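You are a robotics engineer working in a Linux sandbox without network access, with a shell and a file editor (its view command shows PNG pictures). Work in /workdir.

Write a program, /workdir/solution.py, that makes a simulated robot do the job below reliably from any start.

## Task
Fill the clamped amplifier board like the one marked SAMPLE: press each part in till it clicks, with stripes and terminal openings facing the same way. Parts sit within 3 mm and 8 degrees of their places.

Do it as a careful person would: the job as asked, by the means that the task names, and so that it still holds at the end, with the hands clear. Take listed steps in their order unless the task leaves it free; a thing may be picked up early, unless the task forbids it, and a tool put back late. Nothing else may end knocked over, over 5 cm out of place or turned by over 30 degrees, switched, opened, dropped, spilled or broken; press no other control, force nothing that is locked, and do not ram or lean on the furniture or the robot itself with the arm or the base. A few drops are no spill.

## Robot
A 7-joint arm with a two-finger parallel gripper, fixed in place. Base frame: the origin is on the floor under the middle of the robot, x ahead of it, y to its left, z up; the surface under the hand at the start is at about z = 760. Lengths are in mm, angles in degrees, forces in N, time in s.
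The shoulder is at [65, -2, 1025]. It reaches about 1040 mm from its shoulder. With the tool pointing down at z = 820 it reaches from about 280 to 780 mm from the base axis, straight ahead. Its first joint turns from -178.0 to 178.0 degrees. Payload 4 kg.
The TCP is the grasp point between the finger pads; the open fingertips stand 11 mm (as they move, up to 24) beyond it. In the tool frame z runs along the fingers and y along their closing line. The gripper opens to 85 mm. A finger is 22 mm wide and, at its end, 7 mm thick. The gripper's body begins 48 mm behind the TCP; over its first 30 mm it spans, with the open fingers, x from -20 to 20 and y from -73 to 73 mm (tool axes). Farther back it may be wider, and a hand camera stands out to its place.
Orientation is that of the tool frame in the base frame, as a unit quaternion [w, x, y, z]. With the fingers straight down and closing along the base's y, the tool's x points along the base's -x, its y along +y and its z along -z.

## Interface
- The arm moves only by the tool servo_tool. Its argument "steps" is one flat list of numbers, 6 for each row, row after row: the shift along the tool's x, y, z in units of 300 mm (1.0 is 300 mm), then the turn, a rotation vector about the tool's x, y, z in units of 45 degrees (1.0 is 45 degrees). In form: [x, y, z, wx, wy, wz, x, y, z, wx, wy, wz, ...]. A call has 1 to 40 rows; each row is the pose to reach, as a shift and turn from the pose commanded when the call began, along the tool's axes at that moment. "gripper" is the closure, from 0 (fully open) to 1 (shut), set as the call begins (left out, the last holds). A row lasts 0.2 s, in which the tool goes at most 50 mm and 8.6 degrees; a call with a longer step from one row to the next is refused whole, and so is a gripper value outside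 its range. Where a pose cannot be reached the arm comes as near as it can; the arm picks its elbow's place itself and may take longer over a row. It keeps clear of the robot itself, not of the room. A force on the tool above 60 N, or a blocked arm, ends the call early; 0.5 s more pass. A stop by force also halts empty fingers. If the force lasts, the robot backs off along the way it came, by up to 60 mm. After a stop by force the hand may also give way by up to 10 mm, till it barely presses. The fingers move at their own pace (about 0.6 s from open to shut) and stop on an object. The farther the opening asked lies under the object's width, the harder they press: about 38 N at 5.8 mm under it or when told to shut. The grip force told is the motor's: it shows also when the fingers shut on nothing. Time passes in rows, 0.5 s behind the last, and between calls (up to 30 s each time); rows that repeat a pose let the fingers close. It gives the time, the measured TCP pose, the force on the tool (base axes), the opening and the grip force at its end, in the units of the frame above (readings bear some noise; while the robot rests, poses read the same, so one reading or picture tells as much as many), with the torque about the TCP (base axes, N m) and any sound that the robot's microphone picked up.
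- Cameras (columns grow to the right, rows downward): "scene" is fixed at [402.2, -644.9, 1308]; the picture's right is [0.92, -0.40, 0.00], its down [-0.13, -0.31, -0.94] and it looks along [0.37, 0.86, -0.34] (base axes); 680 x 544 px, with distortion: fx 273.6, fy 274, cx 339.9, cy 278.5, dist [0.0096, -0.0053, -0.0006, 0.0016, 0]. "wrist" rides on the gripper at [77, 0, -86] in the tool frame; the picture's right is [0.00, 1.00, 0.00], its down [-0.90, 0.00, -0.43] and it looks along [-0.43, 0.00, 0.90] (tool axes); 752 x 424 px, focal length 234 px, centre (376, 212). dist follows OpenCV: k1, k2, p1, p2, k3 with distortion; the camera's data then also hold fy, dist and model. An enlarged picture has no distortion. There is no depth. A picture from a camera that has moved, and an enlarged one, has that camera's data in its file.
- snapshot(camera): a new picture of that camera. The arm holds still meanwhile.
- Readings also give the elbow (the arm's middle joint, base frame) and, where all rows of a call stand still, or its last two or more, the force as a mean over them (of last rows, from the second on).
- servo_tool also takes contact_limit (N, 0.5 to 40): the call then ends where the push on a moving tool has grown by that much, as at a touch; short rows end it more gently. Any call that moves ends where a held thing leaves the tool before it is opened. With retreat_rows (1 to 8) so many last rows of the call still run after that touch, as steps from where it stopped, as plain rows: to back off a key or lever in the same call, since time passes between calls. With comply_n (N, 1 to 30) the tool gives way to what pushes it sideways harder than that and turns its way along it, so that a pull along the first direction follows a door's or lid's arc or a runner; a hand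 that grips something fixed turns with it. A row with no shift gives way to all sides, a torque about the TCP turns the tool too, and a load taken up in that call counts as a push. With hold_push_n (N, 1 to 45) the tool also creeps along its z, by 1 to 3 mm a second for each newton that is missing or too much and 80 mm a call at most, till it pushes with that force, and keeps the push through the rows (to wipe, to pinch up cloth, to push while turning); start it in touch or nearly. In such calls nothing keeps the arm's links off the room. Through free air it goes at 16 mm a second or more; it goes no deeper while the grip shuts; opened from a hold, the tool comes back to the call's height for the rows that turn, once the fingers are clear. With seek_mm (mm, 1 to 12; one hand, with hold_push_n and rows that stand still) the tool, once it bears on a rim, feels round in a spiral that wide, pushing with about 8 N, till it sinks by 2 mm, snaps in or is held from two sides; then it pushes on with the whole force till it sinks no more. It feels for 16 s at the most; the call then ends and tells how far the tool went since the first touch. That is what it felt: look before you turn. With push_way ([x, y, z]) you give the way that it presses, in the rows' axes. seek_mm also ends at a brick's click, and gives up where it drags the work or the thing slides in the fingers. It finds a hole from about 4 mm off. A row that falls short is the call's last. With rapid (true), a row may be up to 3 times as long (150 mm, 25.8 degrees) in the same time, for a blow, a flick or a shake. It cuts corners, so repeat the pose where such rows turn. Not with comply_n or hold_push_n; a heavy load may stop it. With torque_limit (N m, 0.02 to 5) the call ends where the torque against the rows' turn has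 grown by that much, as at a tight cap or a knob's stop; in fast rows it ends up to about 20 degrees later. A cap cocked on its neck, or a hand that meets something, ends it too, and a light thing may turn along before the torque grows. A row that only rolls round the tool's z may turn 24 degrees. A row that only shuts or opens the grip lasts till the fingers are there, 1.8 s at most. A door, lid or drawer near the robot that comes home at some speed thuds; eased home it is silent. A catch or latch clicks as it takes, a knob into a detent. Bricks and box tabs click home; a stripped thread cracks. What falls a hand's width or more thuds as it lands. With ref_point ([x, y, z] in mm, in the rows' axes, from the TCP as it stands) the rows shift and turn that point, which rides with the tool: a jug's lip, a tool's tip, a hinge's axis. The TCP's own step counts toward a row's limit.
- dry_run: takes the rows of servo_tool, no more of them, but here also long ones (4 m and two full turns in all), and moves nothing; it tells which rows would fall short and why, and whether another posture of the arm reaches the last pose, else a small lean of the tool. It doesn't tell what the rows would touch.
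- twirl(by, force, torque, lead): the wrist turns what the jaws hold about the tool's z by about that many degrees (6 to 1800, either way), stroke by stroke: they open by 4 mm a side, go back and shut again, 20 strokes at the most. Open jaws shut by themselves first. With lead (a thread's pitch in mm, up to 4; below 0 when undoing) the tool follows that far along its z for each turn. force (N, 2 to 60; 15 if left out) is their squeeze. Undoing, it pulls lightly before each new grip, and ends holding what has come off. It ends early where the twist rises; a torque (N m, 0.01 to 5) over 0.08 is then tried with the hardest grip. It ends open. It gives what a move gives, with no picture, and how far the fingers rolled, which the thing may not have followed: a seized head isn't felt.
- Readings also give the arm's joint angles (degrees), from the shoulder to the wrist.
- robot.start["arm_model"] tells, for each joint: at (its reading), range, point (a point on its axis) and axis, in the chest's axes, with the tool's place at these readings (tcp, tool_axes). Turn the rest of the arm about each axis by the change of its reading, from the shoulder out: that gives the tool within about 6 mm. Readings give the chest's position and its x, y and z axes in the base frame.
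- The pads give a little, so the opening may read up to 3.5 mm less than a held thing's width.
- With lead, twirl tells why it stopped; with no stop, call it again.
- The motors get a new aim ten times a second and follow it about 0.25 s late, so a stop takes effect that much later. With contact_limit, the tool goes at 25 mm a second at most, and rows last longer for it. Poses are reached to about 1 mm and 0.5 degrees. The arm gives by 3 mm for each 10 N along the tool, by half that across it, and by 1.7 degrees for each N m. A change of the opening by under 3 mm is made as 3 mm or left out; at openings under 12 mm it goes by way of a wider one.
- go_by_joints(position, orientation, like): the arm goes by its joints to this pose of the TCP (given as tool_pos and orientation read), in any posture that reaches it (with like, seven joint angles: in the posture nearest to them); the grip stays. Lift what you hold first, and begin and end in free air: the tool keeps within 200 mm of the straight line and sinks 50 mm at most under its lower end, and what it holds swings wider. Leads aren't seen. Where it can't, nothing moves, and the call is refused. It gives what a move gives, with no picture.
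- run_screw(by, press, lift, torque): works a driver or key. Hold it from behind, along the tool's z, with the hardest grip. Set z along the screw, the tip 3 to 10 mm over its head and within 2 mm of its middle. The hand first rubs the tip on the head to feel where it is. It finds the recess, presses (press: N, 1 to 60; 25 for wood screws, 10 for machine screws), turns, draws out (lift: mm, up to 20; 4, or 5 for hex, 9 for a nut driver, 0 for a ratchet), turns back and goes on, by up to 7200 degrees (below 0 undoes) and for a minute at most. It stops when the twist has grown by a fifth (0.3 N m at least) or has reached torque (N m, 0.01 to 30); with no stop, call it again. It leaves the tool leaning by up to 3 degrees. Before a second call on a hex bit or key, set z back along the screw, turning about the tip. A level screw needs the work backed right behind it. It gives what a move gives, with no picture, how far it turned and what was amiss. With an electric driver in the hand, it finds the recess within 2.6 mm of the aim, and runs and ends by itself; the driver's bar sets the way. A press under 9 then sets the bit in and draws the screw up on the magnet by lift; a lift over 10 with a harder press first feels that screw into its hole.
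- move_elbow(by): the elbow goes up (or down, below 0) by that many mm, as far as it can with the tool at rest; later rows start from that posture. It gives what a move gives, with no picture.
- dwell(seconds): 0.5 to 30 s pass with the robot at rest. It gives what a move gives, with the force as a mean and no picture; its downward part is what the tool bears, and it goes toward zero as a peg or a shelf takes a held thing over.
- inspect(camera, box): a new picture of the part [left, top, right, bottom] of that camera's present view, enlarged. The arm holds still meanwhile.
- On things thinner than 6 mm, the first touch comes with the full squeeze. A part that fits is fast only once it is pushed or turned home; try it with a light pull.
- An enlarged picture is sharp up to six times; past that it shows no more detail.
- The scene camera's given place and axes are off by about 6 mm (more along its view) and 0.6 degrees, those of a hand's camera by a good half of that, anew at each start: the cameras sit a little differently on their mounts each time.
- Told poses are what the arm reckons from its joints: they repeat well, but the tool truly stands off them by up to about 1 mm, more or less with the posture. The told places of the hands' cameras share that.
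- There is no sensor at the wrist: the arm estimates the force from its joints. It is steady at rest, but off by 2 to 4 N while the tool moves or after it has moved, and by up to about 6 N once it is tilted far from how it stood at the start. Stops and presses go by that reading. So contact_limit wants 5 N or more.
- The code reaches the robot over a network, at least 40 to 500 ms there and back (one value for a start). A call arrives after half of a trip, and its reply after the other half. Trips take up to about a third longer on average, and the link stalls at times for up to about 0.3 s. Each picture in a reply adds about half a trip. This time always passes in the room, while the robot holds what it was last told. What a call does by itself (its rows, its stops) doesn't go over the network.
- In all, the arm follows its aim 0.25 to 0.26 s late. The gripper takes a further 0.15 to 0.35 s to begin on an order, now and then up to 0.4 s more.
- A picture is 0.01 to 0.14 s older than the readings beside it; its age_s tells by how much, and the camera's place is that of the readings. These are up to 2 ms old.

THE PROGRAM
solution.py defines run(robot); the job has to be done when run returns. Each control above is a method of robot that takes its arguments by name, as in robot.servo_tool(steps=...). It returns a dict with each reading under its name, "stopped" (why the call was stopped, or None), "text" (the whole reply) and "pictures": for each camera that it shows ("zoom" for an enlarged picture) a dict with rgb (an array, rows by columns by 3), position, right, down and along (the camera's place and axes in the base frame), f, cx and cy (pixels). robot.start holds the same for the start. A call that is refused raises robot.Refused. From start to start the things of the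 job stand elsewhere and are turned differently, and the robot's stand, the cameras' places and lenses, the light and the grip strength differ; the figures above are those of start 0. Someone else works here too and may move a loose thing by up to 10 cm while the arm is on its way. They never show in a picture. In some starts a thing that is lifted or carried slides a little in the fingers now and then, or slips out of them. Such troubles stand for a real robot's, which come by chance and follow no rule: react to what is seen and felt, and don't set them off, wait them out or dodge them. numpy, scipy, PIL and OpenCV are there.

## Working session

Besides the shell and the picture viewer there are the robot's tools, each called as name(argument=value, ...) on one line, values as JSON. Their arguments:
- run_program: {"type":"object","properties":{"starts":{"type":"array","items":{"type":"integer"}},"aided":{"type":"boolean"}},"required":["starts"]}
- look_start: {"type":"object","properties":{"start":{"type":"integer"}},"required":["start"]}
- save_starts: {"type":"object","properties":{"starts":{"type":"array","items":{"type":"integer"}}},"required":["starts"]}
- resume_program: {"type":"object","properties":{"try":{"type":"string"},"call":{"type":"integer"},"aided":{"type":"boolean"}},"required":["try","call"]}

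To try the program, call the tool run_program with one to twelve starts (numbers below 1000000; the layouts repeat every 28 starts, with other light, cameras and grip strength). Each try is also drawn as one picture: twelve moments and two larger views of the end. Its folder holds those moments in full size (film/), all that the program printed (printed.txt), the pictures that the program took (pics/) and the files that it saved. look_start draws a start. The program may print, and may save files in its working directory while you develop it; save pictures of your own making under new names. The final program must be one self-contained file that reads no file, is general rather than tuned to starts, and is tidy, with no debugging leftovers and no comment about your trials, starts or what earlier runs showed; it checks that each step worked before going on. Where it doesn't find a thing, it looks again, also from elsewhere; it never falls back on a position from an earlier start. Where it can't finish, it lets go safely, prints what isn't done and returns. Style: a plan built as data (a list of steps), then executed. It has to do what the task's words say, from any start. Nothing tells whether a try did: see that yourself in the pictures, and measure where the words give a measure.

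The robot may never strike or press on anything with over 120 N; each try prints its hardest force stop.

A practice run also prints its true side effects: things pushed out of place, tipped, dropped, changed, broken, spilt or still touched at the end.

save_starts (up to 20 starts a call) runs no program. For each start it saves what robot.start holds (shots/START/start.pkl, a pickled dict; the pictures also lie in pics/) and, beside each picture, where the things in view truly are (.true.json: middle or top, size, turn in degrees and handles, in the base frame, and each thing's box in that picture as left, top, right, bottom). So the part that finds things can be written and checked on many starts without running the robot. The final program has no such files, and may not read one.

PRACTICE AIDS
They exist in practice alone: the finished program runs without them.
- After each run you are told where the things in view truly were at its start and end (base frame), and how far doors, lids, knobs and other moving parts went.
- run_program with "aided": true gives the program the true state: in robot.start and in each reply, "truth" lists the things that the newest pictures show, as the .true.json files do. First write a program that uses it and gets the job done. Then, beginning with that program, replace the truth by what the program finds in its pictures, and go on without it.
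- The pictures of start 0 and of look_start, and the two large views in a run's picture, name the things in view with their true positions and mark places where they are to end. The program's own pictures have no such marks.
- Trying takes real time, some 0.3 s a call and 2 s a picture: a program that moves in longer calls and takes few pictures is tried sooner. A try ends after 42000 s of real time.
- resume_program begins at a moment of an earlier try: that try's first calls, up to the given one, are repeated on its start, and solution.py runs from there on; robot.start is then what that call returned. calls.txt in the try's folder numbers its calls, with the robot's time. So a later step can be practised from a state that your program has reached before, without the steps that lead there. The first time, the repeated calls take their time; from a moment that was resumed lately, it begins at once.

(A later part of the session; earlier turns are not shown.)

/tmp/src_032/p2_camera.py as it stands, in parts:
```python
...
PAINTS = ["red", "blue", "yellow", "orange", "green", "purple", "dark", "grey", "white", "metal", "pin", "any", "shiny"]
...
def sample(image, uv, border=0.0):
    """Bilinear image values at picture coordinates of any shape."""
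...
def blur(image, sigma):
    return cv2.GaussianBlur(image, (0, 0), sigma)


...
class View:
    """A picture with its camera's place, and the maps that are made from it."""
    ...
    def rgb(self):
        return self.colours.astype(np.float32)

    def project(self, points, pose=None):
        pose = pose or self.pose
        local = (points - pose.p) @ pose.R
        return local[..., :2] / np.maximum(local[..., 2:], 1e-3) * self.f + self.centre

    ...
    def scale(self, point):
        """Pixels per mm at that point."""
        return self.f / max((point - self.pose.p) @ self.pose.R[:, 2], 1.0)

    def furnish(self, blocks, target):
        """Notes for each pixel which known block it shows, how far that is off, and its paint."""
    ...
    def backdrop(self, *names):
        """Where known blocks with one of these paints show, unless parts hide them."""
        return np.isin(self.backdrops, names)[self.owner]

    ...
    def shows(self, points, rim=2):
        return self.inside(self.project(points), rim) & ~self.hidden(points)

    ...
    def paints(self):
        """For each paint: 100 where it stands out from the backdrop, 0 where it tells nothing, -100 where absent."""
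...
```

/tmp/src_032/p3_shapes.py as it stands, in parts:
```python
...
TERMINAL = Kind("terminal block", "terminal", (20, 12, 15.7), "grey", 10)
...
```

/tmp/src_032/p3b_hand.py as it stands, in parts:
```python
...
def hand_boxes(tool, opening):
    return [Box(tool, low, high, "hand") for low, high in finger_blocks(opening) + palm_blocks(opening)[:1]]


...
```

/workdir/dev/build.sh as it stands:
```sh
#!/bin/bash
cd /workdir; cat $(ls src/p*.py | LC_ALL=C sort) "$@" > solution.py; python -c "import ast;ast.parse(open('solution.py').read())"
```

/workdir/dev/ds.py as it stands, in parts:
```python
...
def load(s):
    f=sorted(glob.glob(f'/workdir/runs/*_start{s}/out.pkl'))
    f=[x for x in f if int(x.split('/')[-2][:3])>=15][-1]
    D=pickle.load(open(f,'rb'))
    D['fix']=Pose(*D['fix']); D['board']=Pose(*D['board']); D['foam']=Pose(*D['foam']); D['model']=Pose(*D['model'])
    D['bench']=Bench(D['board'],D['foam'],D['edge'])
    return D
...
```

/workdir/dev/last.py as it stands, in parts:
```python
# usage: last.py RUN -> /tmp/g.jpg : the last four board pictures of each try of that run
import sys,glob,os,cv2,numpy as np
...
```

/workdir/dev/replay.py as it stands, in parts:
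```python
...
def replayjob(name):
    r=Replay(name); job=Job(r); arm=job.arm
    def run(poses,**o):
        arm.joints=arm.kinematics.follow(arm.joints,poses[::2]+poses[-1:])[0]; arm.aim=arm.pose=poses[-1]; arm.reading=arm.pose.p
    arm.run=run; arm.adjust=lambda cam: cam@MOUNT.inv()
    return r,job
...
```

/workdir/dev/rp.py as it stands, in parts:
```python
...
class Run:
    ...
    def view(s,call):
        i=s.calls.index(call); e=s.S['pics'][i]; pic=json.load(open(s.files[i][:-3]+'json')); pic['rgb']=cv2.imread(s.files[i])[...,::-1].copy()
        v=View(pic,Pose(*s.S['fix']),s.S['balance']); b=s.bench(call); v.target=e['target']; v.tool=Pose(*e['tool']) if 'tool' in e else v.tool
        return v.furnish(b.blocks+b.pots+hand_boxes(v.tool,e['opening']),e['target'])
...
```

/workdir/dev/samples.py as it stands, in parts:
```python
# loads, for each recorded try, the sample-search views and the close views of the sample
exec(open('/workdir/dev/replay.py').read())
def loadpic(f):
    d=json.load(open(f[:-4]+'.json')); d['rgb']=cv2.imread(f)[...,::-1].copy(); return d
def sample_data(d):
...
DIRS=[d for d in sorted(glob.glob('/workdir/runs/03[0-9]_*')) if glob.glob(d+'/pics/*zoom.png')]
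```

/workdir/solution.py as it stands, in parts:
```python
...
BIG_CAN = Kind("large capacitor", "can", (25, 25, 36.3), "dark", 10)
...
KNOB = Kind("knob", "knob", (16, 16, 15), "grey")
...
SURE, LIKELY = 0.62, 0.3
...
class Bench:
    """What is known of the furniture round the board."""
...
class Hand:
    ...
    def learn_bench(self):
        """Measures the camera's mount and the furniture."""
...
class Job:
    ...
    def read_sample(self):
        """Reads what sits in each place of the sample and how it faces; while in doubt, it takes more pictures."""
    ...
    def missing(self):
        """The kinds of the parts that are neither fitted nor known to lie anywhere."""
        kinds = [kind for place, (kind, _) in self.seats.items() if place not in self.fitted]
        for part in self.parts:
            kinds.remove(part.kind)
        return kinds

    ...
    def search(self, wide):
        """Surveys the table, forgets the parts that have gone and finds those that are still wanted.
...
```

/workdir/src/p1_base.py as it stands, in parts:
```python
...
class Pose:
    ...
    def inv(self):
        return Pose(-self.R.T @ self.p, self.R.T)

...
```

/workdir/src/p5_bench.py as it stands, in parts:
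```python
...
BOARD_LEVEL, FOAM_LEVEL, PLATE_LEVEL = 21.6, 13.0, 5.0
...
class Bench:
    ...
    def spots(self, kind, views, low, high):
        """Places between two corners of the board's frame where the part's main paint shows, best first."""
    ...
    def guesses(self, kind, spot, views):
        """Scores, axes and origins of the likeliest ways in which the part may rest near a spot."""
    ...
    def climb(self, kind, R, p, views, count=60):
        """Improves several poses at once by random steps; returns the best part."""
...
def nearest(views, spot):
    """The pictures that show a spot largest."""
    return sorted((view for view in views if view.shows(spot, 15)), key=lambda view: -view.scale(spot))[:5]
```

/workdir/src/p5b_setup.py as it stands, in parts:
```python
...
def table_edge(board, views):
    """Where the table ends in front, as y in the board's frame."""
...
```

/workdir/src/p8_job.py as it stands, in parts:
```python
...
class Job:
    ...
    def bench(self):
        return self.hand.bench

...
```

run_program(starts=[209,210,212,213,215,216,218,220,222,224], aided=true)

```text
start 209: the program ran to its end; ended at 230 s after 97 calls; force stops 0; side effects: none; picture: runs/041_start209/film.png
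truly, at the start (base frame, mm): red plug fuse middle [520.0, 356.0, 763.0], turned -131.0 degrees; blue plug fuse middle [458.0, 229.0, 763.0], turned -96.0 degrees; yellow film capacitor middle [537.0, 361.0, 765.0], turned 131.0 degrees; yellow film capacitor middle [482.0, 315.0, 765.0], turned -70.0 degrees; grey terminal block middle [572.0, 82.0, 766.0], turned -77.0 degrees; grey terminal block middle [479.0, 190.0, 766.0], turned 172.0 degrees; orange relay middle [433.0, 291.0, 773.0], turned 140.0 degrees; orange relay middle [634.0, 79.0, 768.0], turned -67.0 degrees; copper choke middle [403.0, 266.0, 769.0], turned -80.0 degrees; copper choke middle [653.0, 33.0, 769.0], turned -36.0 degrees; slim green capacitor middle [499.0, 150.0, 766.0], turned 151.0 degrees; slim green capacitor middle [700.0, 93.0, 766.0], turned 137.0 degrees; slim purple capacitor middle [563.0, 381.0, 766.0], turned 142.0 degrees; slim purple capacitor middle [750.0, 108.0, 766.0], turned 25.0 degrees; heat sink middle [591.0, 241.0, 786.0], turned 44.0 degrees; large black capacitor middle [604.0, 380.0, 776.0], turned 45.0 degrees
truly, at the end (base frame, mm): red plug fuse middle [520.0, 356.0, 763.0], turned -131.0 degrees; blue plug fuse middle [458.0, 229.0, 763.0], turned -96.0 degrees; yellow film capacitor middle [537.0, 361.0, 765.0], turned 131.0 degrees; yellow film capacitor middle [482.0, 315.0, 765.0], turned -70.0 degrees; grey terminal block middle [572.0, 82.0, 766.0], turned -77.0 degrees; grey terminal block middle [479.0, 190.0, 766.0], turned 172.0 degrees; orange relay middle [433.0, 291.0, 773.0], turned 140.0 degrees; orange relay middle [634.0, 79.0, 768.0], turned -67.0 degrees; copper choke middle [403.0, 266.0, 769.0], turned -80.0 degrees;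 copper choke middle [653.0, 33.0, 769.0], turned -36.0 degrees; slim green capacitor middle [499.0, 150.0, 766.0], turned 151.0 degrees; slim green capacitor middle [700.0, 93.0, 766.0], turned 137.0 degrees; slim purple capacitor middle [563.0, 381.0, 766.0], turned 142.0 degrees; heat sink middle [591.0, 241.0, 786.0], turned 44.0 degrees; large black capacitor middle [604.0, 380.0, 776.0], turned 45.0 degrees; large black capacitor middle [546.0, 120.0, 772.0], turned -140.0 degrees
llhccrbgppgfftrrtkk 19  []

start 210: the program ran to its end; ended at 332 s after 161 calls; force stops 0; side effects: none; picture: runs/041_start210/film.png
truly, at the start (base frame, mm): red plug fuse middle [436.0, 415.0, 763.0], turned -35.0 degrees; blue plug fuse middle [346.0, 426.0, 769.0], turned -65.0 degrees; yellow film capacitor middle [656.0, 390.0, 765.0], turned -29.0 degrees; yellow film capacitor middle [604.0, 145.0, 765.0], turned -51.0 degrees; grey terminal block middle [508.0, 199.0, 766.0], turned 5.0 degrees; grey terminal block middle [546.0, 155.0, 766.0], turned -28.0 degrees; orange relay middle [427.0, 308.0, 768.0], turned 68.0 degrees; orange relay middle [554.0, 204.0, 768.0], turned 111.0 degrees; copper choke middle [717.0, 225.0, 769.0], turned 17.0 degrees; copper choke middle [591.0, 478.0, 769.0], turned 55.0 degrees; slim green capacitor middle [482.0, 239.0, 766.0], turned -39.0 degrees; slim green capacitor middle [407.0, 356.0, 766.0], turned -84.0 degrees; slim purple capacitor middle [492.0, 332.0, 782.0], turned 130.0 degrees; slim purple capacitor middle [731.0, 298.0, 766.0], turned -46.0 degrees; heat sink middle [692.0, 357.0, 772.0], turned 131.0 degrees; large black capacitor middle [489.0, 468.0, 772.0], turned -137.0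 degrees
truly, at the end (base frame, mm): yellow film capacitor middle [656.0, 390.0, 765.0], turned -29.0 degrees; yellow film capacitor middle [604.0, 145.0, 765.0], turned -51.0 degrees; grey terminal block middle [508.0, 199.0, 766.0], turned 5.0 degrees; grey terminal block middle [546.0, 155.0, 766.0], turned -28.0 degrees; orange relay middle [427.0, 308.0, 768.0], turned 68.0 degrees; orange relay middle [554.0, 204.0, 768.0], turned 111.0 degrees; copper choke middle [717.0, 225.0, 769.0], turned 17.0 degrees; copper choke middle [591.0, 478.0, 769.0], turned 55.0 degrees; slim green capacitor middle [482.0, 239.0, 766.0], turned -39.0 degrees; slim green capacitor middle [407.0, 356.0, 766.0], turned -84.0 degrees; slim purple capacitor middle [492.0, 332.0, 782.0], turned 130.0 degrees; slim purple capacitor middle [731.0, 298.0, 766.0], turned -46.0 degrees; heat sink middle [692.0, 357.0, 772.0], turned 131.0 degrees; large black capacitor middle [489.0, 468.0, 772.0], turned -137.0 degrees; large black capacitor middle [663.0, 190.0, 772.0], turned 115.0 degrees; ribbed silver knob middle [370.0, 369.0, 767.0], turned 152.0 degrees
llhccrbgppgfftrrtkk 18 wide ['terminal block 0.61 2mm grey terminal block', 'blue fuse 0.61 2mm blue plug fuse']

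start 212: the program ran to its end; ended at 148 s after 76 calls; force stops 0; side effects: none; picture: runs/041_start212/film.png
truly, at the start (base frame, mm): red plug fuse middle [509.0, 175.0, 763.0], turned 153.0 degrees; blue plug fuse middle [706.0, 253.0, 763.0], turned -146.0 degrees; yellow film capacitor middle [586.0, 74.0, 765.0], turned -132.0 degrees; yellow film capacitor middle [526.0, 134.0, 765.0], turned 60.0 degrees; grey terminal block middle [426.0, 400.0, 766.0], turned -131.0 degrees; grey terminal block middle [425.0, 227.0, 766.0], turned 64.0 degrees; orange relay middle [347.0, 377.0, 773.0], turned 109.0 degrees; orange relay middle [326.0, 335.0, 768.0], turned 141.0 degrees; copper choke middle [393.0, 272.0, 769.0], turned 121.0 degrees; copper choke middle [462.0, 173.0, 769.0], turned 117.0 degrees; slim green capacitor middle [632.0, 352.0, 766.0], turned 77.0 degrees; slim green capacitor middle [735.0, 216.0, 766.0], turned 34.0 degrees; slim purple capacitor middle [705.0, 177.0, 766.0], turned 134.0 degrees; slim purple capacitor middle [454.0, 425.0, 766.0], turned -155.0 degrees; heat sink middle [624.0, 299.0, 785.0], turned -45.0 degrees; large black capacitor middle [657.0, 213.0, 773.0], turned -48.0 degrees
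truly, at the end (base frame, mm): red plug fuse middle [509.0, 175.0, 763.0], turned 153.0 degrees; blue plug fuse middle [706.0, 253.0, 763.0], turned -146.0 degrees; yellow film capacitor middle [586.0, 74.0, 765.0], turned -132.0 degrees; yellow film capacitor middle [526.0, 134.0, 765.0], turned 60.0 degrees; grey terminal block middle [426.0, 400.0, 766.0], turned -131.0 degrees; grey terminal block middle [425.0, 227.0, 766.0], turned 64.0 degrees; orange relay middle [347.0, 377.0, 773.0], turned 109.0 degrees; orange relay middle [326.0, 335.0, 768.0], turned 141.0 degrees; copper choke middle [393.0, 272.0, 769.0], turned 121.0 degrees; copper choke middle [462.0, 173.0, 769.0], turned 117.0 degrees; slim green capacitor middle [632.0, 352.0, 766.0], turned 77.0 degrees; slim green capacitor middle [735.0, 216.0, 766.0], turned 34.0 degrees; slim purple capacitor middle [705.0, 177.0, 766.0], turned 134.0 degrees; slim purple capacitor middle [454.0, 425.0, 766.0], turned -155.0 degrees; heat sink middle [624.0, 299.0, 785.0], turned -45.0 degrees; large black capacitor middle [657.0, 213.0, 773.0], turned -48.0 degrees
llhccrbgppgfftrrtkk 19  []

start 213: the program ran to its end; ended at 131 s after 70 calls; force stops 0; side effects: none; picture: runs/041_start213/film.png
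truly, at the start (base frame, mm): red plug fuse middle [412.0, 181.0, 763.0], turned 7.0 degrees; blue plug fuse middle [513.0, 217.0, 777.0], turned -45.0 degrees; yellow film capacitor middle [476.0, 168.0, 779.0], turned -135.0 degrees; yellow film capacitor middle [434.0, 146.0, 765.0], turned -148.0 degrees; grey terminal block middle [780.0, 115.0, 766.0], turned 99.0 degrees; grey terminal block middle [655.0, 145.0, 779.0], turned -135.0 degrees; orange relay middle [448.0, 209.0, 768.0], turned 141.0 degrees; orange relay middle [542.0, 360.0, 768.0], turned 165.0 degrees; copper choke middle [620.0, 115.0, 781.0], turned -135.0 degrees; copper choke middle [751.0, -12.0, 769.0], turned -141.0 degrees; slim green capacitor middle [675.0, 245.0, 766.0], turned -66.0 degrees; slim green capacitor middle [642.0, 86.0, 781.0], turned -140.0 degrees; slim purple capacitor middle [591.0, -30.0, 766.0], turned -93.0 degrees; slim purple capacitor middle [708.0, 84.0, 766.0], turned 14.0 degrees; heat sink middle [663.0, -38.0, 771.0], turned 20.0 degrees; large black capacitor middle [549.0, 37.0, 772.0], turned -13.0 degrees
truly, at the end (base frame, mm): red plug fuse middle [412.0, 181.0, 763.0], turned 7.0 degrees; blue plug fuse middle [513.0, 217.0, 777.0], turned -45.0 degrees; yellow film capacitor middle [476.0, 168.0, 779.0], turned -135.0 degrees; yellow film capacitor middle [434.0, 146.0, 765.0], turned -148.0 degrees; grey terminal block middle [780.0, 115.0, 766.0], turned 99.0 degrees; grey terminal block middle [655.0, 145.0, 779.0], turned -135.0 degrees; orange relay middle [448.0, 209.0, 768.0], turned 141.0 degrees; orange relay middle [542.0, 360.0, 768.0], turned 165.0 degrees; copper choke middle [620.0, 115.0, 781.0], turned -135.0 degrees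; copper choke middle [751.0, -12.0, 769.0], turned -141.0 degrees; slim green capacitor middle [675.0, 245.0, 766.0], turned -66.0 degrees; slim green capacitor middle [642.0, 86.0, 781.0], turned -140.0 degrees; slim purple capacitor middle [591.0, -30.0, 766.0], turned -93.0 degrees; slim purple capacitor middle [708.0, 84.0, 766.0], turned 14.0 degrees; heat sink middle [663.0, -38.0, 771.0], turned 20.0 degrees; large black capacitor middle [549.0, 37.0, 772.0], turned -13.0 degrees
llhccrbgppgfftrrtkk 19  []

start 215: the program ran to its end; ended at 148 s after 72 calls; force stops 0; side effects: none; picture: runs/041_start215/film.png
truly, at the start (base frame, mm): red plug fuse middle [513.0, 173.0, 763.0], turned -106.0 degrees; blue plug fuse middle [379.0, 253.0, 763.0], turned 164.0 degrees; yellow film capacitor middle [607.0, 230.0, 765.0], turned -140.0 degrees; yellow film capacitor middle [666.0, 267.0, 765.0], turned 21.0 degrees; grey terminal block middle [596.0, 383.0, 766.0], turned -35.0 degrees; grey terminal block middle [318.0, 350.0, 766.0], turned 103.0 degrees; orange relay middle [279.0, 402.0, 768.0], turned -33.0 degrees; orange relay middle [563.0, 162.0, 768.0], turned 179.0 degrees; copper choke middle [502.0, 420.0, 780.0], turned -45.0 degrees; copper choke middle [562.0, 415.0, 769.0], turned 174.0 degrees; slim green capacitor middle [440.0, 534.0, 766.0], turned 160.0 degrees; slim green capacitor middle [660.0, 320.0, 766.0], turned 126.0 degrees; slim purple capacitor middle [407.0, 393.0, 781.0], turned 146.0 degrees; slim purple capacitor middle [646.0, 282.0, 767.0], turned 121.0 degrees; heat sink middle [634.0, 179.0, 771.0], turned -157.0 degrees; large black capacitor middle [581.0, 340.0, 788.0], turned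 140.0 degrees
truly, at the end (base frame, mm): red plug fuse middle [513.0, 173.0, 763.0], turned -106.0 degrees; blue plug fuse middle [379.0, 253.0, 763.0], turned 164.0 degrees; yellow film capacitor middle [607.0, 230.0, 765.0], turned -140.0 degrees; yellow film capacitor middle [666.0, 267.0, 765.0], turned 21.0 degrees; grey terminal block middle [596.0, 383.0, 766.0], turned -35.0 degrees; grey terminal block middle [318.0, 350.0, 766.0], turned 103.0 degrees; orange relay middle [279.0, 402.0, 768.0], turned -33.0 degrees; orange relay middle [563.0, 162.0, 768.0], turned 179.0 degrees; copper choke middle [502.0, 420.0, 780.0], turned -45.0 degrees; copper choke middle [562.0, 415.0, 769.0], turned 174.0 degrees; slim green capacitor middle [440.0, 534.0, 766.0], turned 160.0 degrees; slim green capacitor middle [660.0, 320.0, 766.0], turned 126.0 degrees; slim purple capacitor middle [407.0, 393.0, 781.0], turned 146.0 degrees; slim purple capacitor middle [646.0, 282.0, 767.0], turned 121.0 degrees; heat sink middle [634.0, 179.0, 771.0], turned -157.0 degrees; large black capacitor middle [581.0, 340.0, 788.0], turned 140.0 degrees
llhccrbgppgfftrrtkk 19  []

start 216: the program ran to its end; ended at 177 s after 89 calls; force stops 0; side effects: none; picture: runs/041_start216/film.png
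truly, at the start (base frame, mm): red plug fuse middle [523.0, 101.0, 763.0], turned -119.0 degrees; blue plug fuse middle [543.0, -178.0, 763.0], turned -96.0 degrees; yellow film capacitor middle [661.0, -211.0, 779.0], turned 116.0 degrees; yellow film capacitor middle [533.0, -139.0, 765.0], turned -97.0 degrees; grey terminal block middle [741.0, 22.0, 766.0], turned 35.0 degrees; grey terminal block middle [674.0, -312.0, 766.0], turned -49.0 degrees; orange relay middle [513.0, -271.0, 768.0], turned 114.0 degrees; orange relay middle [615.0, -149.0, 779.0], turned -166.0 degrees; copper choke middle [519.0, -37.0, 769.0], turned 146.0 degrees; copper choke middle [514.0, -181.0, 769.0], turned 64.0 degrees; slim green capacitor middle [738.0, -185.0, 766.0], turned -33.0 degrees; slim purple capacitor middle [513.0, -77.0, 766.0], turned 85.0 degrees; slim purple capacitor middle [628.0, -335.0, 766.0], turned -89.0 degrees; heat sink middle [722.0, -297.0, 771.0], turned -151.0 degrees; large black capacitor middle [748.0, -36.0, 772.0], turned 43.0 degrees; large black capacitor middle [702.0, -160.0, 789.0], turned -90.0 degrees
truly, at the end (base frame, mm): red plug fuse middle [523.0, 101.0, 763.0], turned -119.0 degrees; blue plug fuse middle [543.0, -178.0, 763.0], turned -96.0 degrees; yellow film capacitor middle [661.0, -211.0, 779.0], turned 116.0 degrees; yellow film capacitor middle [533.0, -139.0, 765.0], turned -97.0 degrees; grey terminal block middle [741.0, 22.0, 766.0], turned 35.0 degrees; grey terminal block middle [674.0, -312.0, 766.0], turned -49.0 degrees; orange relay middle [513.0, -271.0, 768.0], turned 114.0 degrees; orange relay middle [615.0, -149.0, 779.0], turned -166.0 degrees; copper choke middle [519.0, -37.0, 769.0],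 turned 146.0 degrees; copper choke middle [514.0, -181.0, 769.0], turned 64.0 degrees; slim green capacitor middle [738.0, -185.0, 766.0], turned -33.0 degrees; slim purple capacitor middle [513.0, -77.0, 766.0], turned 85.0 degrees; slim purple capacitor middle [628.0, -335.0, 766.0], turned -89.0 degrees; heat sink middle [722.0, -297.0, 771.0], turned -151.0 degrees; large black capacitor middle [748.0, -36.0, 772.0], turned 43.0 degrees; large black capacitor middle [702.0, -160.0, 789.0], turned -90.0 degrees
llhccrbgppgfftrrtkk 19  []

start 218: the program ran to its end; ended at 169 s after 72 calls; force stops 0; side effects: none; picture: runs/041_start218/film.png
truly, at the start (base frame, mm): red plug fuse middle [788.0, 188.0, 763.0], turned 137.0 degrees; blue plug fuse middle [841.0, 102.0, 763.0], turned -35.0 degrees; yellow film capacitor middle [559.0, 88.0, 765.0], turned 43.0 degrees; yellow film capacitor middle [611.0, 7.0, 765.0], turned 121.0 degrees; grey terminal block middle [704.0, 45.0, 766.0], turned 35.0 degrees; grey terminal block middle [811.0, 148.0, 766.0], turned -158.0 degrees; orange relay middle [719.0, 0.0, 768.0], turned 44.0 degrees; orange relay middle [463.0, 220.0, 768.0], turned 43.0 degrees; copper choke middle [741.0, 243.0, 769.0], turned 14.0 degrees; copper choke middle [441.0, 248.0, 769.0], turned -64.0 degrees; slim green capacitor middle [505.0, 177.0, 766.0], turned 99.0 degrees; slim green capacitor middle [729.0, 102.0, 766.0], turned -68.0 degrees; slim purple capacitor middle [666.0, -11.0, 766.0], turned 59.0 degrees; slim purple capacitor middle [534.0, 284.0, 766.0], turned -124.0 degrees; heat sink middle [667.0, 179.0, 787.0], turned -135.0 degrees; large black capacitor middle [607.0, 364.0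, 772.0], turned -52.0 degrees
truly, at the end (base frame, mm): red plug fuse middle [788.0, 188.0, 763.0], turned 137.0 degrees; blue plug fuse middle [841.0, 102.0, 763.0], turned -35.0 degrees; yellow film capacitor middle [559.0, 88.0, 765.0], turned 43.0 degrees; yellow film capacitor middle [611.0, 7.0, 765.0], turned 121.0 degrees; grey terminal block middle [704.0, 45.0, 766.0], turned 35.0 degrees; grey terminal block middle [811.0, 148.0, 766.0], turned -158.0 degrees; orange relay middle [719.0, 0.0, 768.0], turned 44.0 degrees; orange relay middle [463.0, 220.0, 768.0], turned 43.0 degrees; copper choke middle [741.0, 243.0, 769.0], turned 14.0 degrees; copper choke middle [441.0, 248.0, 769.0], turned -64.0 degrees; slim green capacitor middle [505.0, 177.0, 766.0], turned 99.0 degrees; slim green capacitor middle [729.0, 102.0, 766.0], turned -68.0 degrees; slim purple capacitor middle [666.0, -11.0, 766.0], turned 59.0 degrees; slim purple capacitor middle [534.0, 284.0, 766.0], turned -124.0 degrees; heat sink middle [667.0, 179.0, 787.0], turned -135.0 degrees; large black capacitor middle [607.0, 364.0, 772.0], turned -52.0 degrees
llhccrbgppgfftrrtkk 19  []

start 220: the program ran to its end; ended at 160 s after 78 calls; force stops 0; side effects: none; picture: runs/041_start220/film.png
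truly, at the start (base frame, mm): red plug fuse middle [706.0, 130.0, 763.0], turned 168.0 degrees; blue plug fuse middle [516.0, 435.0, 766.0], turned 51.0 degrees; yellow film capacitor middle [613.0, 64.0, 765.0], turned -104.0 degrees; yellow film capacitor middle [560.0, 114.0, 765.0], turned 141.0 degrees; grey terminal block middle [458.0, 213.0, 766.0], turned -23.0 degrees; grey terminal block middle [638.0, 129.0, 766.0], turned 53.0 degrees; orange relay middle [376.0, 295.0, 768.0], turned -5.0 degrees; orange relay middle [535.0, 243.0, 780.0], turned -19.0 degrees; copper choke middle [401.0, 339.0, 774.0], turned 52.0 degrees; copper choke middle [736.0, 188.0, 769.0], turned 73.0 degrees; slim green capacitor middle [428.0, 245.0, 766.0], turned -93.0 degrees; slim green capacitor middle [497.0, 390.0, 766.0], turned 24.0 degrees; slim purple capacitor middle [489.0, 172.0, 766.0], turned -38.0 degrees; slim purple capacitor middle [578.0, 405.0, 766.0], turned -44.0 degrees; heat sink middle [461.0, 355.0, 776.0], turned -137.0 degrees; large black capacitor middle [718.0, 262.0, 772.0], turned 45.0 degrees
truly, at the end (base frame, mm): red plug fuse middle [706.0, 130.0, 763.0], turned 168.0 degrees; blue plug fuse middle [516.0, 435.0, 766.0], turned 51.0 degrees; yellow film capacitor middle [613.0, 64.0, 765.0], turned -104.0 degrees; yellow film capacitor middle [560.0, 114.0, 765.0], turned 141.0 degrees; grey terminal block middle [458.0, 213.0, 766.0], turned -23.0 degrees; grey terminal block middle [638.0, 129.0, 766.0], turned 53.0 degrees; orange relay middle [376.0, 295.0, 768.0], turned -5.0 degrees; orange relay middle [535.0, 243.0, 780.0], turned -19.0 degrees; copper choke middle [401.0, 339.0, 774.0], turned 52.0 degrees; copper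 choke middle [736.0, 188.0, 769.0], turned 73.0 degrees; slim green capacitor middle [428.0, 245.0, 766.0], turned -93.0 degrees; slim green capacitor middle [497.0, 390.0, 766.0], turned 24.0 degrees; slim purple capacitor middle [489.0, 172.0, 766.0], turned -38.0 degrees; slim purple capacitor middle [578.0, 405.0, 766.0], turned -44.0 degrees; heat sink middle [461.0, 355.0, 776.0], turned -137.0 degrees; large black capacitor middle [718.0, 262.0, 772.0], turned 45.0 degrees
llhccrbgppgfftrrtkk 19  []

start 222: the program ran to its end; ended at 182 s after 84 calls; force stops 0; side effects: none; picture: runs/041_start222/film.png
truly, at the start (base frame, mm): red plug fuse middle [781.0, 202.0, 763.0], turned -108.0 degrees; blue plug fuse middle [404.0, 257.0, 763.0], turned 149.0 degrees; yellow film capacitor middle [460.0, 221.0, 765.0], turned -10.0 degrees; yellow film capacitor middle [491.0, 147.0, 765.0], turned 27.0 degrees; grey terminal block middle [735.0, 158.0, 766.0], turned -73.0 degrees; grey terminal block middle [584.0, 82.0, 766.0], turned 142.0 degrees; orange relay middle [307.0, 345.0, 768.0], turned 117.0 degrees; orange relay middle [631.0, 34.0, 768.0], turned -28.0 degrees; copper choke middle [465.0, 306.0, 771.0], turned -7.0 degrees; copper choke middle [365.0, 294.0, 769.0], turned -180.0 degrees; slim green capacitor middle [564.0, 479.0, 767.0], turned 44.0 degrees; slim green capacitor middle [686.0, 122.0, 766.0], turned -155.0 degrees; slim purple capacitor middle [516.0, 341.0, 766.0], turned -35.0 degrees; slim purple capacitor middle [526.0, 137.0, 766.0], turned 20.0 degrees; heat sink middle [693.0, 271.0, 786.0], turned 45.0 degrees; large black capacitor middle [543.0, 375.0, 773.0], turned -45.0 degrees
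truly, at the end (base frame, mm): red plug fuse middle [781.0, 202.0, 763.0], turned -108.0 degrees; blue plug fuse middle [404.0, 257.0, 763.0], turned 149.0 degrees; yellow film capacitor middle [460.0, 221.0, 765.0], turned -10.0 degrees; yellow film capacitor middle [491.0, 147.0, 765.0], turned 27.0 degrees; grey terminal block middle [735.0, 158.0, 766.0], turned -73.0 degrees; grey terminal block middle [584.0, 82.0, 766.0], turned 142.0 degrees; orange relay middle [307.0, 345.0, 768.0], turned 117.0 degrees; orange relay middle [631.0, 34.0, 768.0], turned -28.0 degrees; copper choke middle [465.0, 306.0, 771.0], turned -7.0 degrees; copper choke middle [365.0, 294.0, 769.0], turned -180.0 degrees; slim green capacitor middle [686.0, 122.0, 766.0], turned -155.0 degrees; slim purple capacitor middle [516.0, 341.0, 766.0], turned -35.0 degrees; slim purple capacitor middle [526.0, 137.0, 766.0], turned 20.0 degrees; heat sink middle [693.0, 271.0, 786.0], turned 45.0 degrees; large black capacitor middle [543.0, 375.0, 773.0], turned -45.0 degrees; ribbed silver knob middle [522.0, 302.0, 780.0], turned 168.0 degrees
llhccrbgppgfftrrtkk 19  []

start 224: the program ran to its end; ended at 171 s after 80 calls; force stops 0; side effects: none; picture: runs/041_start224/film.png
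truly, at the start (base frame, mm): red plug fuse middle [477.0, 108.0, 763.0], turned 71.0 degrees; blue plug fuse middle [560.0, 38.0, 763.0], turned -37.0 degrees; yellow film capacitor middle [570.0, 2.0, 765.0], turned -20.0 degrees; yellow film capacitor middle [624.0, 283.0, 765.0], turned 42.0 degrees; grey terminal block middle [576.0, 326.0, 766.0], turned 21.0 degrees; grey terminal block middle [517.0, 58.0, 766.0], turned 167.0 degrees; orange relay middle [692.0, 70.0, 768.0], turned -157.0 degrees; orange relay middle [765.0, 136.0, 768.0], turned 28.0 degrees; copper choke middle [783.0, 66.0, 769.0], turned 125.0 degrees; copper choke middle [391.0, 221.0, 769.0], turned -158.0 degrees; slim green capacitor middle [452.0, 203.0, 766.0], turned 113.0 degrees; slim green capacitor middle [693.0, -37.0, 766.0], turned -77.0 degrees; slim purple capacitor middle [726.0, 180.0, 766.0], turned 111.0 degrees; slim purple capacitor middle [428.0, 195.0, 766.0], turned -45.0 degrees; heat sink middle [627.0, -25.0, 771.0], turned 90.0 degrees; large black capacitor middle [699.0, 247.0, 773.0], turned 52.0 degrees
truly, at the end (base frame, mm): red plug fuse middle [477.0, 108.0, 763.0], turned 71.0 degrees; blue plug fuse middle [560.0, 38.0, 763.0], turned -37.0 degrees; yellow film capacitor middle [570.0, 2.0, 765.0], turned -20.0 degrees; grey terminal block middle [576.0, 326.0, 766.0], turned 21.0 degrees; grey terminal block middle [517.0, 58.0, 766.0], turned 167.0 degrees; orange relay middle [692.0, 70.0, 768.0], turned -157.0 degrees; orange relay middle [765.0, 136.0, 768.0], turned 28.0 degrees; copper choke middle [783.0, 66.0, 769.0], turned 125.0 degrees; copper choke middle [391.0, 221.0, 769.0], turned -158.0 degrees; slim green capacitor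 middle [452.0, 203.0, 766.0], turned 113.0 degrees; slim green capacitor middle [693.0, -37.0, 766.0], turned -77.0 degrees; slim purple capacitor middle [726.0, 180.0, 766.0], turned 111.0 degrees; slim purple capacitor middle [428.0, 195.0, 766.0], turned -45.0 degrees; heat sink middle [627.0, -25.0, 771.0], turned 90.0 degrees; large black capacitor middle [699.0, 247.0, 773.0], turned 52.0 degrees; large black capacitor middle [720.0, 12.0, 772.0], turned -62.0 degrees
llhccrbgppgfftrrtkk 19  []
```

save_starts(starts=[210])

```text
shots/210: start.pkl, pics/000_scene.true.json, pics/000_wrist.true.json
```

```bash
cd /workdir; dev/build.sh; cp solution.py /tmp/final_v4a.py
cat > /tmp/t9.py <<'E'
exec(open('/workdir/dev/replay.py').read())
r,job=replayjob('041_start210'); h=job.hand
h.learn_bench(); job.read_sample()
V=[]; sv=h.survey
def survey(w): V.append(sv(w)); return V[-1]
h.survey=survey
fd=Bench.find
def find(self,*a,**k):
    out=fd(self,*a,**k); print('leads',[(p.kind.name,round(float(p.score),2),p.centre.round().tolist()) for p in out if p.score<SURE]); return out
Bench.find=find
st=job.study
def study(p):
    i=r.i; q=st(p); print('study',r.calls[i],p.kind.name,p.centre.round(),'->',q and (round(float(q.score),2),q.centre.round())); return q
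job.study=study
job.search(False); print([k.name for k in job.missing()])
print([(p.kind.name[:5],round(float(p.score),2),p.centre.round().tolist()) for p in job.parts if p.kind in (KNOB,BIG_CAN) or p.score<SURE])
job.search(True); print([k.name for k in job.missing()])
E
python /tmp/t9.py 2>&1 | cut -c1-600
```

```text
leads [('heat sink', 0.43, [696.0, 361.0, 777.0]), ('blue fuse', 0.41, [345.0, 427.0, 768.0]), ('terminal block', 0.36, [508.0, 198.0, 767.0]), ('terminal block', 0.36, [566.0, 634.0, 774.0]), ('terminal block', 0.34, [686.0, 356.0, 784.0])]
study 63 heat sink [696. 361. 777.] -> (0.7, array([694., 360., 774.]))
study 67 blue fuse [345. 427. 768.] -> (0.6, array([346., 427., 767.]))
study 73 terminal block [508. 198. 767.] -> (0.61, array([508., 197., 767.]))
study 79 terminal block [566. 634. 774.] -> None
['terminal block']
[('large', 0.88, [662.0, 193.0, 773.0]), ('large', 0.8, [487.0, 468.0, 774.0]), ('knob', 0.78, [369.0, 370.0, 769.0]), ('knob', 0.78, [689.0, 292.0, 768.0]), ('termi', 0.61, [508.0, 197.0, 767.0]), ('blue ', 0.6, [346.0, 427.0, 767.0])]
leads [('terminal block', 0.48, [508.0, 197.0, 767.0]), ('blue fuse', 0.41, [345.0, 427.0, 767.0]), ('terminal block', 0.36, [689.0, 352.0, 779.0]), ('terminal block', 0.36, [275.0, 666.0, 769.0]), ('blue fuse', 0.32, [420.0, 670.0, 764.0]), ('terminal block', 0.31, [625.0, 566.0, 772.0])]
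study 133 terminal block [508. 197. 767.] -> (0.61, array([508., 197., 767.]))
study 139 blue fuse [345. 427. 767.] -> (0.61, array([345., 427., 767.]))
study 145 terminal block [275. 666. 769.] -> None
study 151 blue fuse [420. 670. 764.] -> None
study 157 terminal block [625. 566. 772.] -> None
['terminal block']
```

```bash
cd /workdir; sed -n '/def foamy/,/def paints/p' src/p2_camera.py; cat > /tmp/t10.py <<'E'
exec(open('/workdir/dev/replay.py').read())
r,job=replayjob('041_start210'); h=job.hand
h.learn_bench(); job.read_sample(); V=h.survey(False); print(h.balance)
T=np.array([546,155,766.]); rows=[]
vs=nearest(V,T)[:4]
for what in ('rgb','grey','bare'):
    L=[]
    for v in vs:
        im={'rgb':np.clip(v.rgb[...,::-1],0,255).astype('u1'),'grey':np.dstack([(v.paints[...,PAINTS.index('grey')].astype(int)+100).astype('u1')]*3),'bare':np.dstack([v.bare*255,v.bluish*255,v.bluish*255]).astype('u1')}[what]
        u,w=v.project(T+[-15,20,0]); k=300/(110*v.scale(T))
        L.append(cv2.warpAffine(im,np.array([[k,0,150-k*u],[0,k,150-k*w]]),(300,300)))
    rows.append(np.hstack(L))
cv2.imwrite('/tmp/g.jpg',np.vstack(rows))
E
python /tmp/t10.py
```

```text
    def foamy(self):
        """Where the picture has the foam's colour, or is too bright to tell."""
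        return pink(blur(self.rgb, 1)) | self.glare

    @cached_property
    def tone(self):
        return blur(np.log(self.rgb + 12), max(0.7, 0.13 * self.zoom))

    def slopes(self):
        """The strength of the picture's edges against its grain, and twice their normals' angle."""
        smooth = blur(self.tone, max(0.7, 0.13 * self.zoom))
        across, down = cv2.Sobel(smooth, -1, 1, 0), cv2.Sobel(smooth, -1, 0, 1)
        xx, xy, yy = (across * across).sum(-1), (across * down).sum(-1), (down * down).sum(-1)
        size = np.sqrt(xx + yy)
        return size / (np.median(size[::3, ::3]) + 0.03 / max(1, 0.2 * self.zoom)), np.arctan2(2 * xy, xx - yy)

    @cached_property
    def edges(self):
        """Edge directions as double-angle vectors, spread widely and narrowly."""
        size, double = self.slopes()
        pixels = np.indices(self.size).T + 0.5
        step = np.stack([np.cos(double / 2), np.sin(double / 2)], -1)
        ridge = (size > sample(size, pixels + step)) & (size >= sample(size, pixels - step))
        strength = ridge * ramp(size, 1.1, 3.5) * ~self.backdrop("hand")
        lines = (strength[..., None] * np.stack([np.cos(double), np.sin(double)], -1)).astype(np.float32)
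        maps = []
        for sigma in (1.3 * self.zoom, max(1.0, 0.4 * self.zoom)):
            spread = blur(lines, sigma) * np.float32(2.5 * sigma)
            maps.append(spread / np.maximum(np.linalg.norm(spread, axis=-1, keepdims=True), 1))
        return np.array(maps, np.float16)

    @cached_property
    def bluish(self):
        """How much bluer than the table round about a pixel is, from 0 to 1."""
        smooth = blur(self.rgb + 12, 0.9 * self.zoom)
        blue = np.log(smooth[..., 2] / smooth[..., 0])
        table = (np.abs(blue) < 0.16) & (smooth[..., 1] > 95) & self.backdrop("table")
        coded = np.clip(128 + 600 * np.where(table, blue, 0.02), 0, 255).astype(np.uint8)
        around = (cv2.medianBlur(coded, min(int(48 * self.zoom) | 1, 251)) - 128.0) / 600
        return ramp(blue - around, 0.01, 0.05).astype(np.float16)

    @cached_property
    def bare(self):
        """Where the bare foam shows, or the bare table: a wide, plain stretch that reaches the furniture."""
        smooth = blur(self.rgb, 1.5)
        walls = morph(self.slopes()[0] > 1.9, cv2.MORPH_CLOSE, 2)
        count, labels = cv2.connectedComponents((~walls).astype(np.uint8), connectivity=4)
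        table = self.backdrop("table") & ~walls
        gap = cv2.distanceTransform(self.backdrop("table", "hand").astype(np.uint8), cv2.DIST_L2, 3)
        area, border = (np.bincount(labels[mask], None, count) / self.zoom ** 2
                        for mask in (table, table & (gap < 12 * self.zoom)))
        wide = (area > 600) & ((border > 150) | (area == area.max()))
        neutral = (smooth.max(-1) < 1.2 * smooth.min(-1)) & (smooth[..., 1] > 65)
        bare = (wide[labels] & ~walls & neutral & (self.bluish < 0.9)) | (self.foamy & self.backdrop("foam"))
        return ~morph(morph(~bare, cv2.MORPH_OPEN, min(2.2 * self.zoom, 9)), cv2.MORPH_ERODE, 2)

    @cached_property
    def paints(self):
[0.9 1.  1. ]
```

View /tmp/g.jpg

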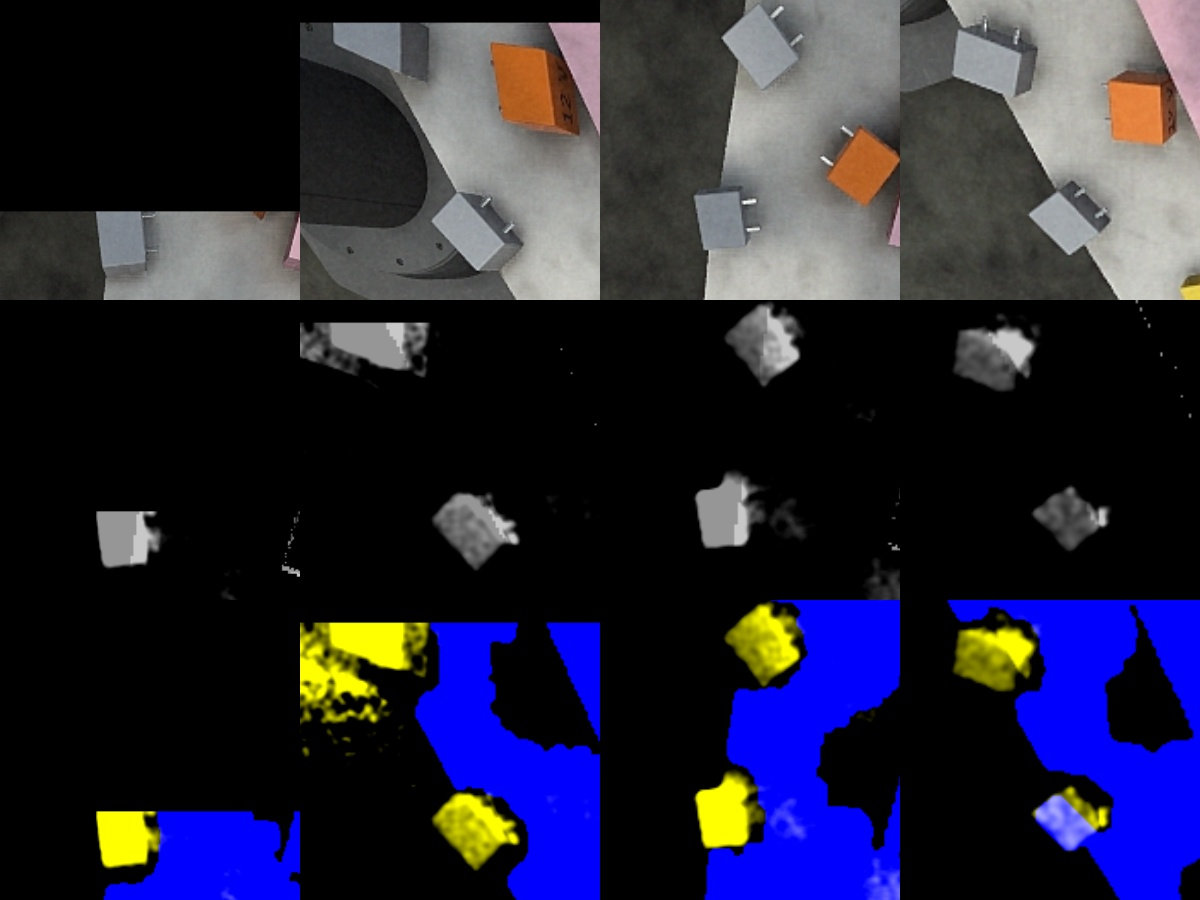

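```bash
cd /workdir; sed -n '/^class Bench/,$p' src/p5_bench.py | sed -n '1,22p;/def candidates\|def find\|def cells/,$p' | head -110
```

```text
class Bench:
    """What is known of the furniture round the board."""

    def __init__(self, board, foam, edge):
        self.board, self.table = board, board.p[2] - BOARD_LEVEL
        self.base = board.at_height(self.table)
        self.foam = foam.at_height(self.table + FOAM_LEVEL)
        self.edge = edge
        half = np.array(FOAM_SIZE) / 2
        self.blocks = [Box(self.base, [-700, edge, -30], [900, 600, 0], "table"),
                       Box(self.foam, [*-half, -FOAM_LEVEL], [*half, 0], "foam"),
                       Box(self.base, [-118, -95, 0], [118, 73, PLATE_LEVEL], "dark"),
                       Box(self.base, [-113, -50, 0], [113, 50, BOARD_LEVEL - 0.3], "dark"),
                       Box(self.base, [-100, -65, 0], [100, 65, BOARD_LEVEL - 0.3], "dark"),
                       Box(board, [-105, -70, -1.6], [105, 70, 0], "red")]
        self.relief = Relief(board, self.table)
        for block in self.blocks[1:]:
            self.relief.add_block(block)
        self.support = self.relief.grown(-2)
        self.pots = [Box(board @ Pose([x, y, 0]), [-r, -r, 0], [r, r, top], "metal")
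                     for x, y in ((56, -40), (88, -40)) for r, top in ((7, 9), (3, 20.5))]

    def find(self, wanted, views, low, high, known=()):
        """All that looks like one of the wanted kinds between two corners of the board's frame, best first."""
        found = []
        for kind in (kind for kind in KINDS if kind in wanted):
            leads, mine, count = [], [], wanted.count(kind)
            for spot in self.spots(kind, views, low, high):
                near = nearest(views, spot)
                if len(near) > 1 and all(part.box.distance(spot) > 1 for part in [*known, *found] if part.score > SURE):
                    leads.append((near, *self.guesses(kind, spot, near)))
            leads.sort(key=lambda lead: -lead[1][0])
            for near, scores, R, p in leads:
                sure = [part for part in mine if part.score > SURE]
                if len(sure) >= count and scores[0] < 0.85 * leads[count - 1][1][0]:
                    break
                if not any(map(Part(kind, Pose(p[0], R[0])).overlaps, sure)):
                    part = self.climb(kind, R, p, near)
                    if not any(part.overlaps(other) and other.score > part.score for other in mine):
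                        mine = [other for other in mine if not part.overlaps(other)] + [part]
            found += mine
        return sorted((part for part in found if part.score > LIKELY), key=lambda part: -part.score)


def nearest(views, spot):
    """The pictures that show a spot largest."""
    return sorted((view for view in views if view.shows(spot, 15)), key=lambda view: -view.scale(spot))[:5]
```

```bash
cd /workdir; sed -n '/def spots/,/def guesses/p' src/*.py; sed -n '/def climb/,/^$/p' src/*.py; grep -n "^SURE\|^LIKELY\|SURE, " src/*.py | head -3; cat > /tmp/t11.py <<'E'
exec(open('/workdir/dev/replay.py').read())
r,job=replayjob('041_start210'); h=job.hand
h.learn_bench(); job.read_sample(); V=h.survey(False); b=h.bench
T=np.array([546,155,766.]); print('edge',b.edge,b.board.inv()@T,b.board.inv()@[508,199,766])
S=b.spots(TERMINAL,V,(-50,b.edge),(540,190)); print(len(S),[(i,(b.board.inv()@s).round()) for i,s in enumerate(S) if np.linalg.norm(s-T)<25])
for v in nearest(V,T):
    sm=blur(v.rgb+12,.9*v.zoom); blue=np.log(sm[...,2]/sm[...,0]); table=(np.abs(blue)<.16)&(sm[...,1]>95)&v.backdrop('table')
    print(round(float(np.median(blue[table])),3),round(float(sample(blue,v.project(T+[0,0,6]))),3))
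near=nearest(V,T); sc,R,p=b.guesses(TERMINAL,T,near); part=b.climb(TERMINAL,R,p,near); print(part.score,part.centre)
E
python /tmp/t11.py
```

```text
    def spots(self, kind, views, low, high):
        """Places between two corners of the board's frame where the part's main paint shows, best first."""
        points = self.base @ (np.stack(np.meshgrid(*map(np.arange, low, high, (2, 2))), -1) @ np.eye(2, 3))
        points[..., 2] = self.support.at(points) + kind.depth * 0.65
        votes = count = 0
        for view in views:
            shown = view.shows(points)
            votes += shown * sample(view.patches(kind.paint, 0.25 * kind.depth), view.project(points))
            count += shown
        votes = votes / (count + 0.5)
        votes -= 0.8 * blur(votes, 0.3 * kind.width) * (kind is HEAT_SINK)
        peaks = (votes == ndimage.maximum_filter(votes, int(kind.depth / 2) | 3)) & (votes > 0.08)
        return points[peaks][np.argsort(-votes[peaks])][:30]

    def guesses(self, kind, spot, views):
    def climb(self, kind, R, p, views, count=60):
        """Improves several poses at once by random steps; returns the best part."""
        rng = np.random.default_rng(0)
        for size in (1.0, 0.8, 0.6, 0.45, 0.3, 0.2):
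            noise = rng.normal(size=(len(R), count, 6)) * size
            noise[:, :count // 2, 2:4] = noise[:, 0] = 0
            leaning = rot((noise[..., 2:5] * [16, 16, 12]).reshape(-1, 3))
            rolled = about(Z, noise[..., 5].ravel() * 25 * kind.round)
            axes = leaning @ R.repeat(count, 0) @ rolled
            centres = (p + R @ kind.middle).repeat(count, 0) + noise[..., :2].reshape(-1, 2) @ np.eye(2, 3) * 3
            origins = self.drop(kind, axes, centres)
            scores = rate(kind.rough, axes, origins, views, size < 0.5)[0].reshape(len(R), count)
            best = scores.argmax(1) + count * np.arange(len(R))
            best = best[np.argsort(-scores.max(1))][:6 if size > 0.7 else 3]
            R, p = axes[best], origins[best]
        return self.polish(kind, [Pose(*pair) for pair in zip(p, R)], views)

src/p5_bench.py:7:SURE, LIKELY = 0.62, 0.3
edge -154.0 [ 392.4 -156.4  -17. ] [ 334.4 -152.2  -17. ]
30 []
-0.022 0.104
-0.02 0.064
-0.024 0.089
-0.025 0.046
-0.024 0.035
0.35736809154840576 [545.1 153.4 767.1]
```

```bash
cd /workdir; grep -n "\.edge\b" src/*.py | cut -c1-170; cat > /tmp/t12.py <<'E'
exec(open('/workdir/dev/samples.py').read())
for d in DIRS[::3]+glob.glob('/workdir/runs/041_start210'):
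    sample_data(d); corr,bal,board,foam=pickle.load(open(f'/tmp/sd_{os.path.basename(d)}.pkl','rb')); bench=Bench(board,foam,-300)
    zs=sorted(glob.glob(d+'/pics/*_zoom.png'),key=lambda f:int(os.path.basename(f).split('_')[0]))[7:9]
    views=[View(loadpic(f),corr,bal) for f in zs]; views=[v.furnish(bench.blocks+bench.pots+hand_boxes(v.tool,85),foam.p) for v in views]
    e=table_edge(board,views)
    ys=np.arange(e+6,e-14,-2.0); points = board @ np.stack(np.broadcast_arrays(np.arange(150, 400, 5.0), ys[:, None], -BOARD_LEVEL), -1)
    light = np.max([sample(view.rgb[..., 1], view.project(points)) * view.shows(points) for view in views], 0)
    print(os.path.basename(d)[4:],e,np.median(light,1).round().astype(int),(light[3:6]==0).mean().round(2))
E
python /tmp/t12.py
```

```text
src/p5_bench.py:71:        self.edge = edge
src/p5b_setup.py:199:    xs, ys = np.arange(-330, 700, step), np.arange(bench.edge + 8, 400, step)
src/p6_eyes.py:149:        foam, board, edge = self.bench.foam, self.bench.board, self.bench.edge
src/p7_plan.py:297:                    or (self.bench.board.inv() @ moved.centre)[1] < self.bench.edge + 15:
src/p8_job.py:309:        corners = ((-160, self.bench.edge), (620, 250)) if wide else ((-50, self.bench.edge), (540, 190))
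start15 -162.0 [141 146 148  60  37  36  31  31  30  31] 0.32
start21 -163.0 [161 164 163  52  51  49  50  50  52  53] 0.0
start26 -163.0 [170 171 170  73  52  51  50  50  52  53] 0.0
start18 -163.0 [170 170 176  74  59  58  57  57  58  58] 0.0
start42 -164.0 [224 228 180  93  62  61  62  59  57  59] 0.3
start115 -163.0 [155 157 161  56  51  51  51  49  49  49] 0.0
start118 -162.0 [164 164 170  87  52  53  52  52  52  52] 0.0
start1025 -162.0 [167 168 174  62  53  54  54  54  54  52] 0.0
start4056 -163.0 [179 179 178  51  50  49  49  50  53  53] 0.0
start7008 -162.0 [163 168 175  66  50  50  49  47  49  48] 0.0
start14021 -163.0 [166 166 154  59  54  53  53  55  55  55] 0.0
start16026 -163.0 [164 167 172  78  56  55  55  55  57  55] 0.0
start18013 -164.0 [181 182 185  47  50  52  53  51  52  52] 0.0
start202 -163.0 [169 174 165  70  57  60  57  57  56  60] 0.0
start205 -163.0 [172 174 176  57  53  56  55  56  59  59] 0.0
start208 -162.0 [256 261 222  97  62  64  64  61  62  61] 0.12
start210 -154.0 [137 140 145  74  75  74   0   0   0   0] 0.5
```

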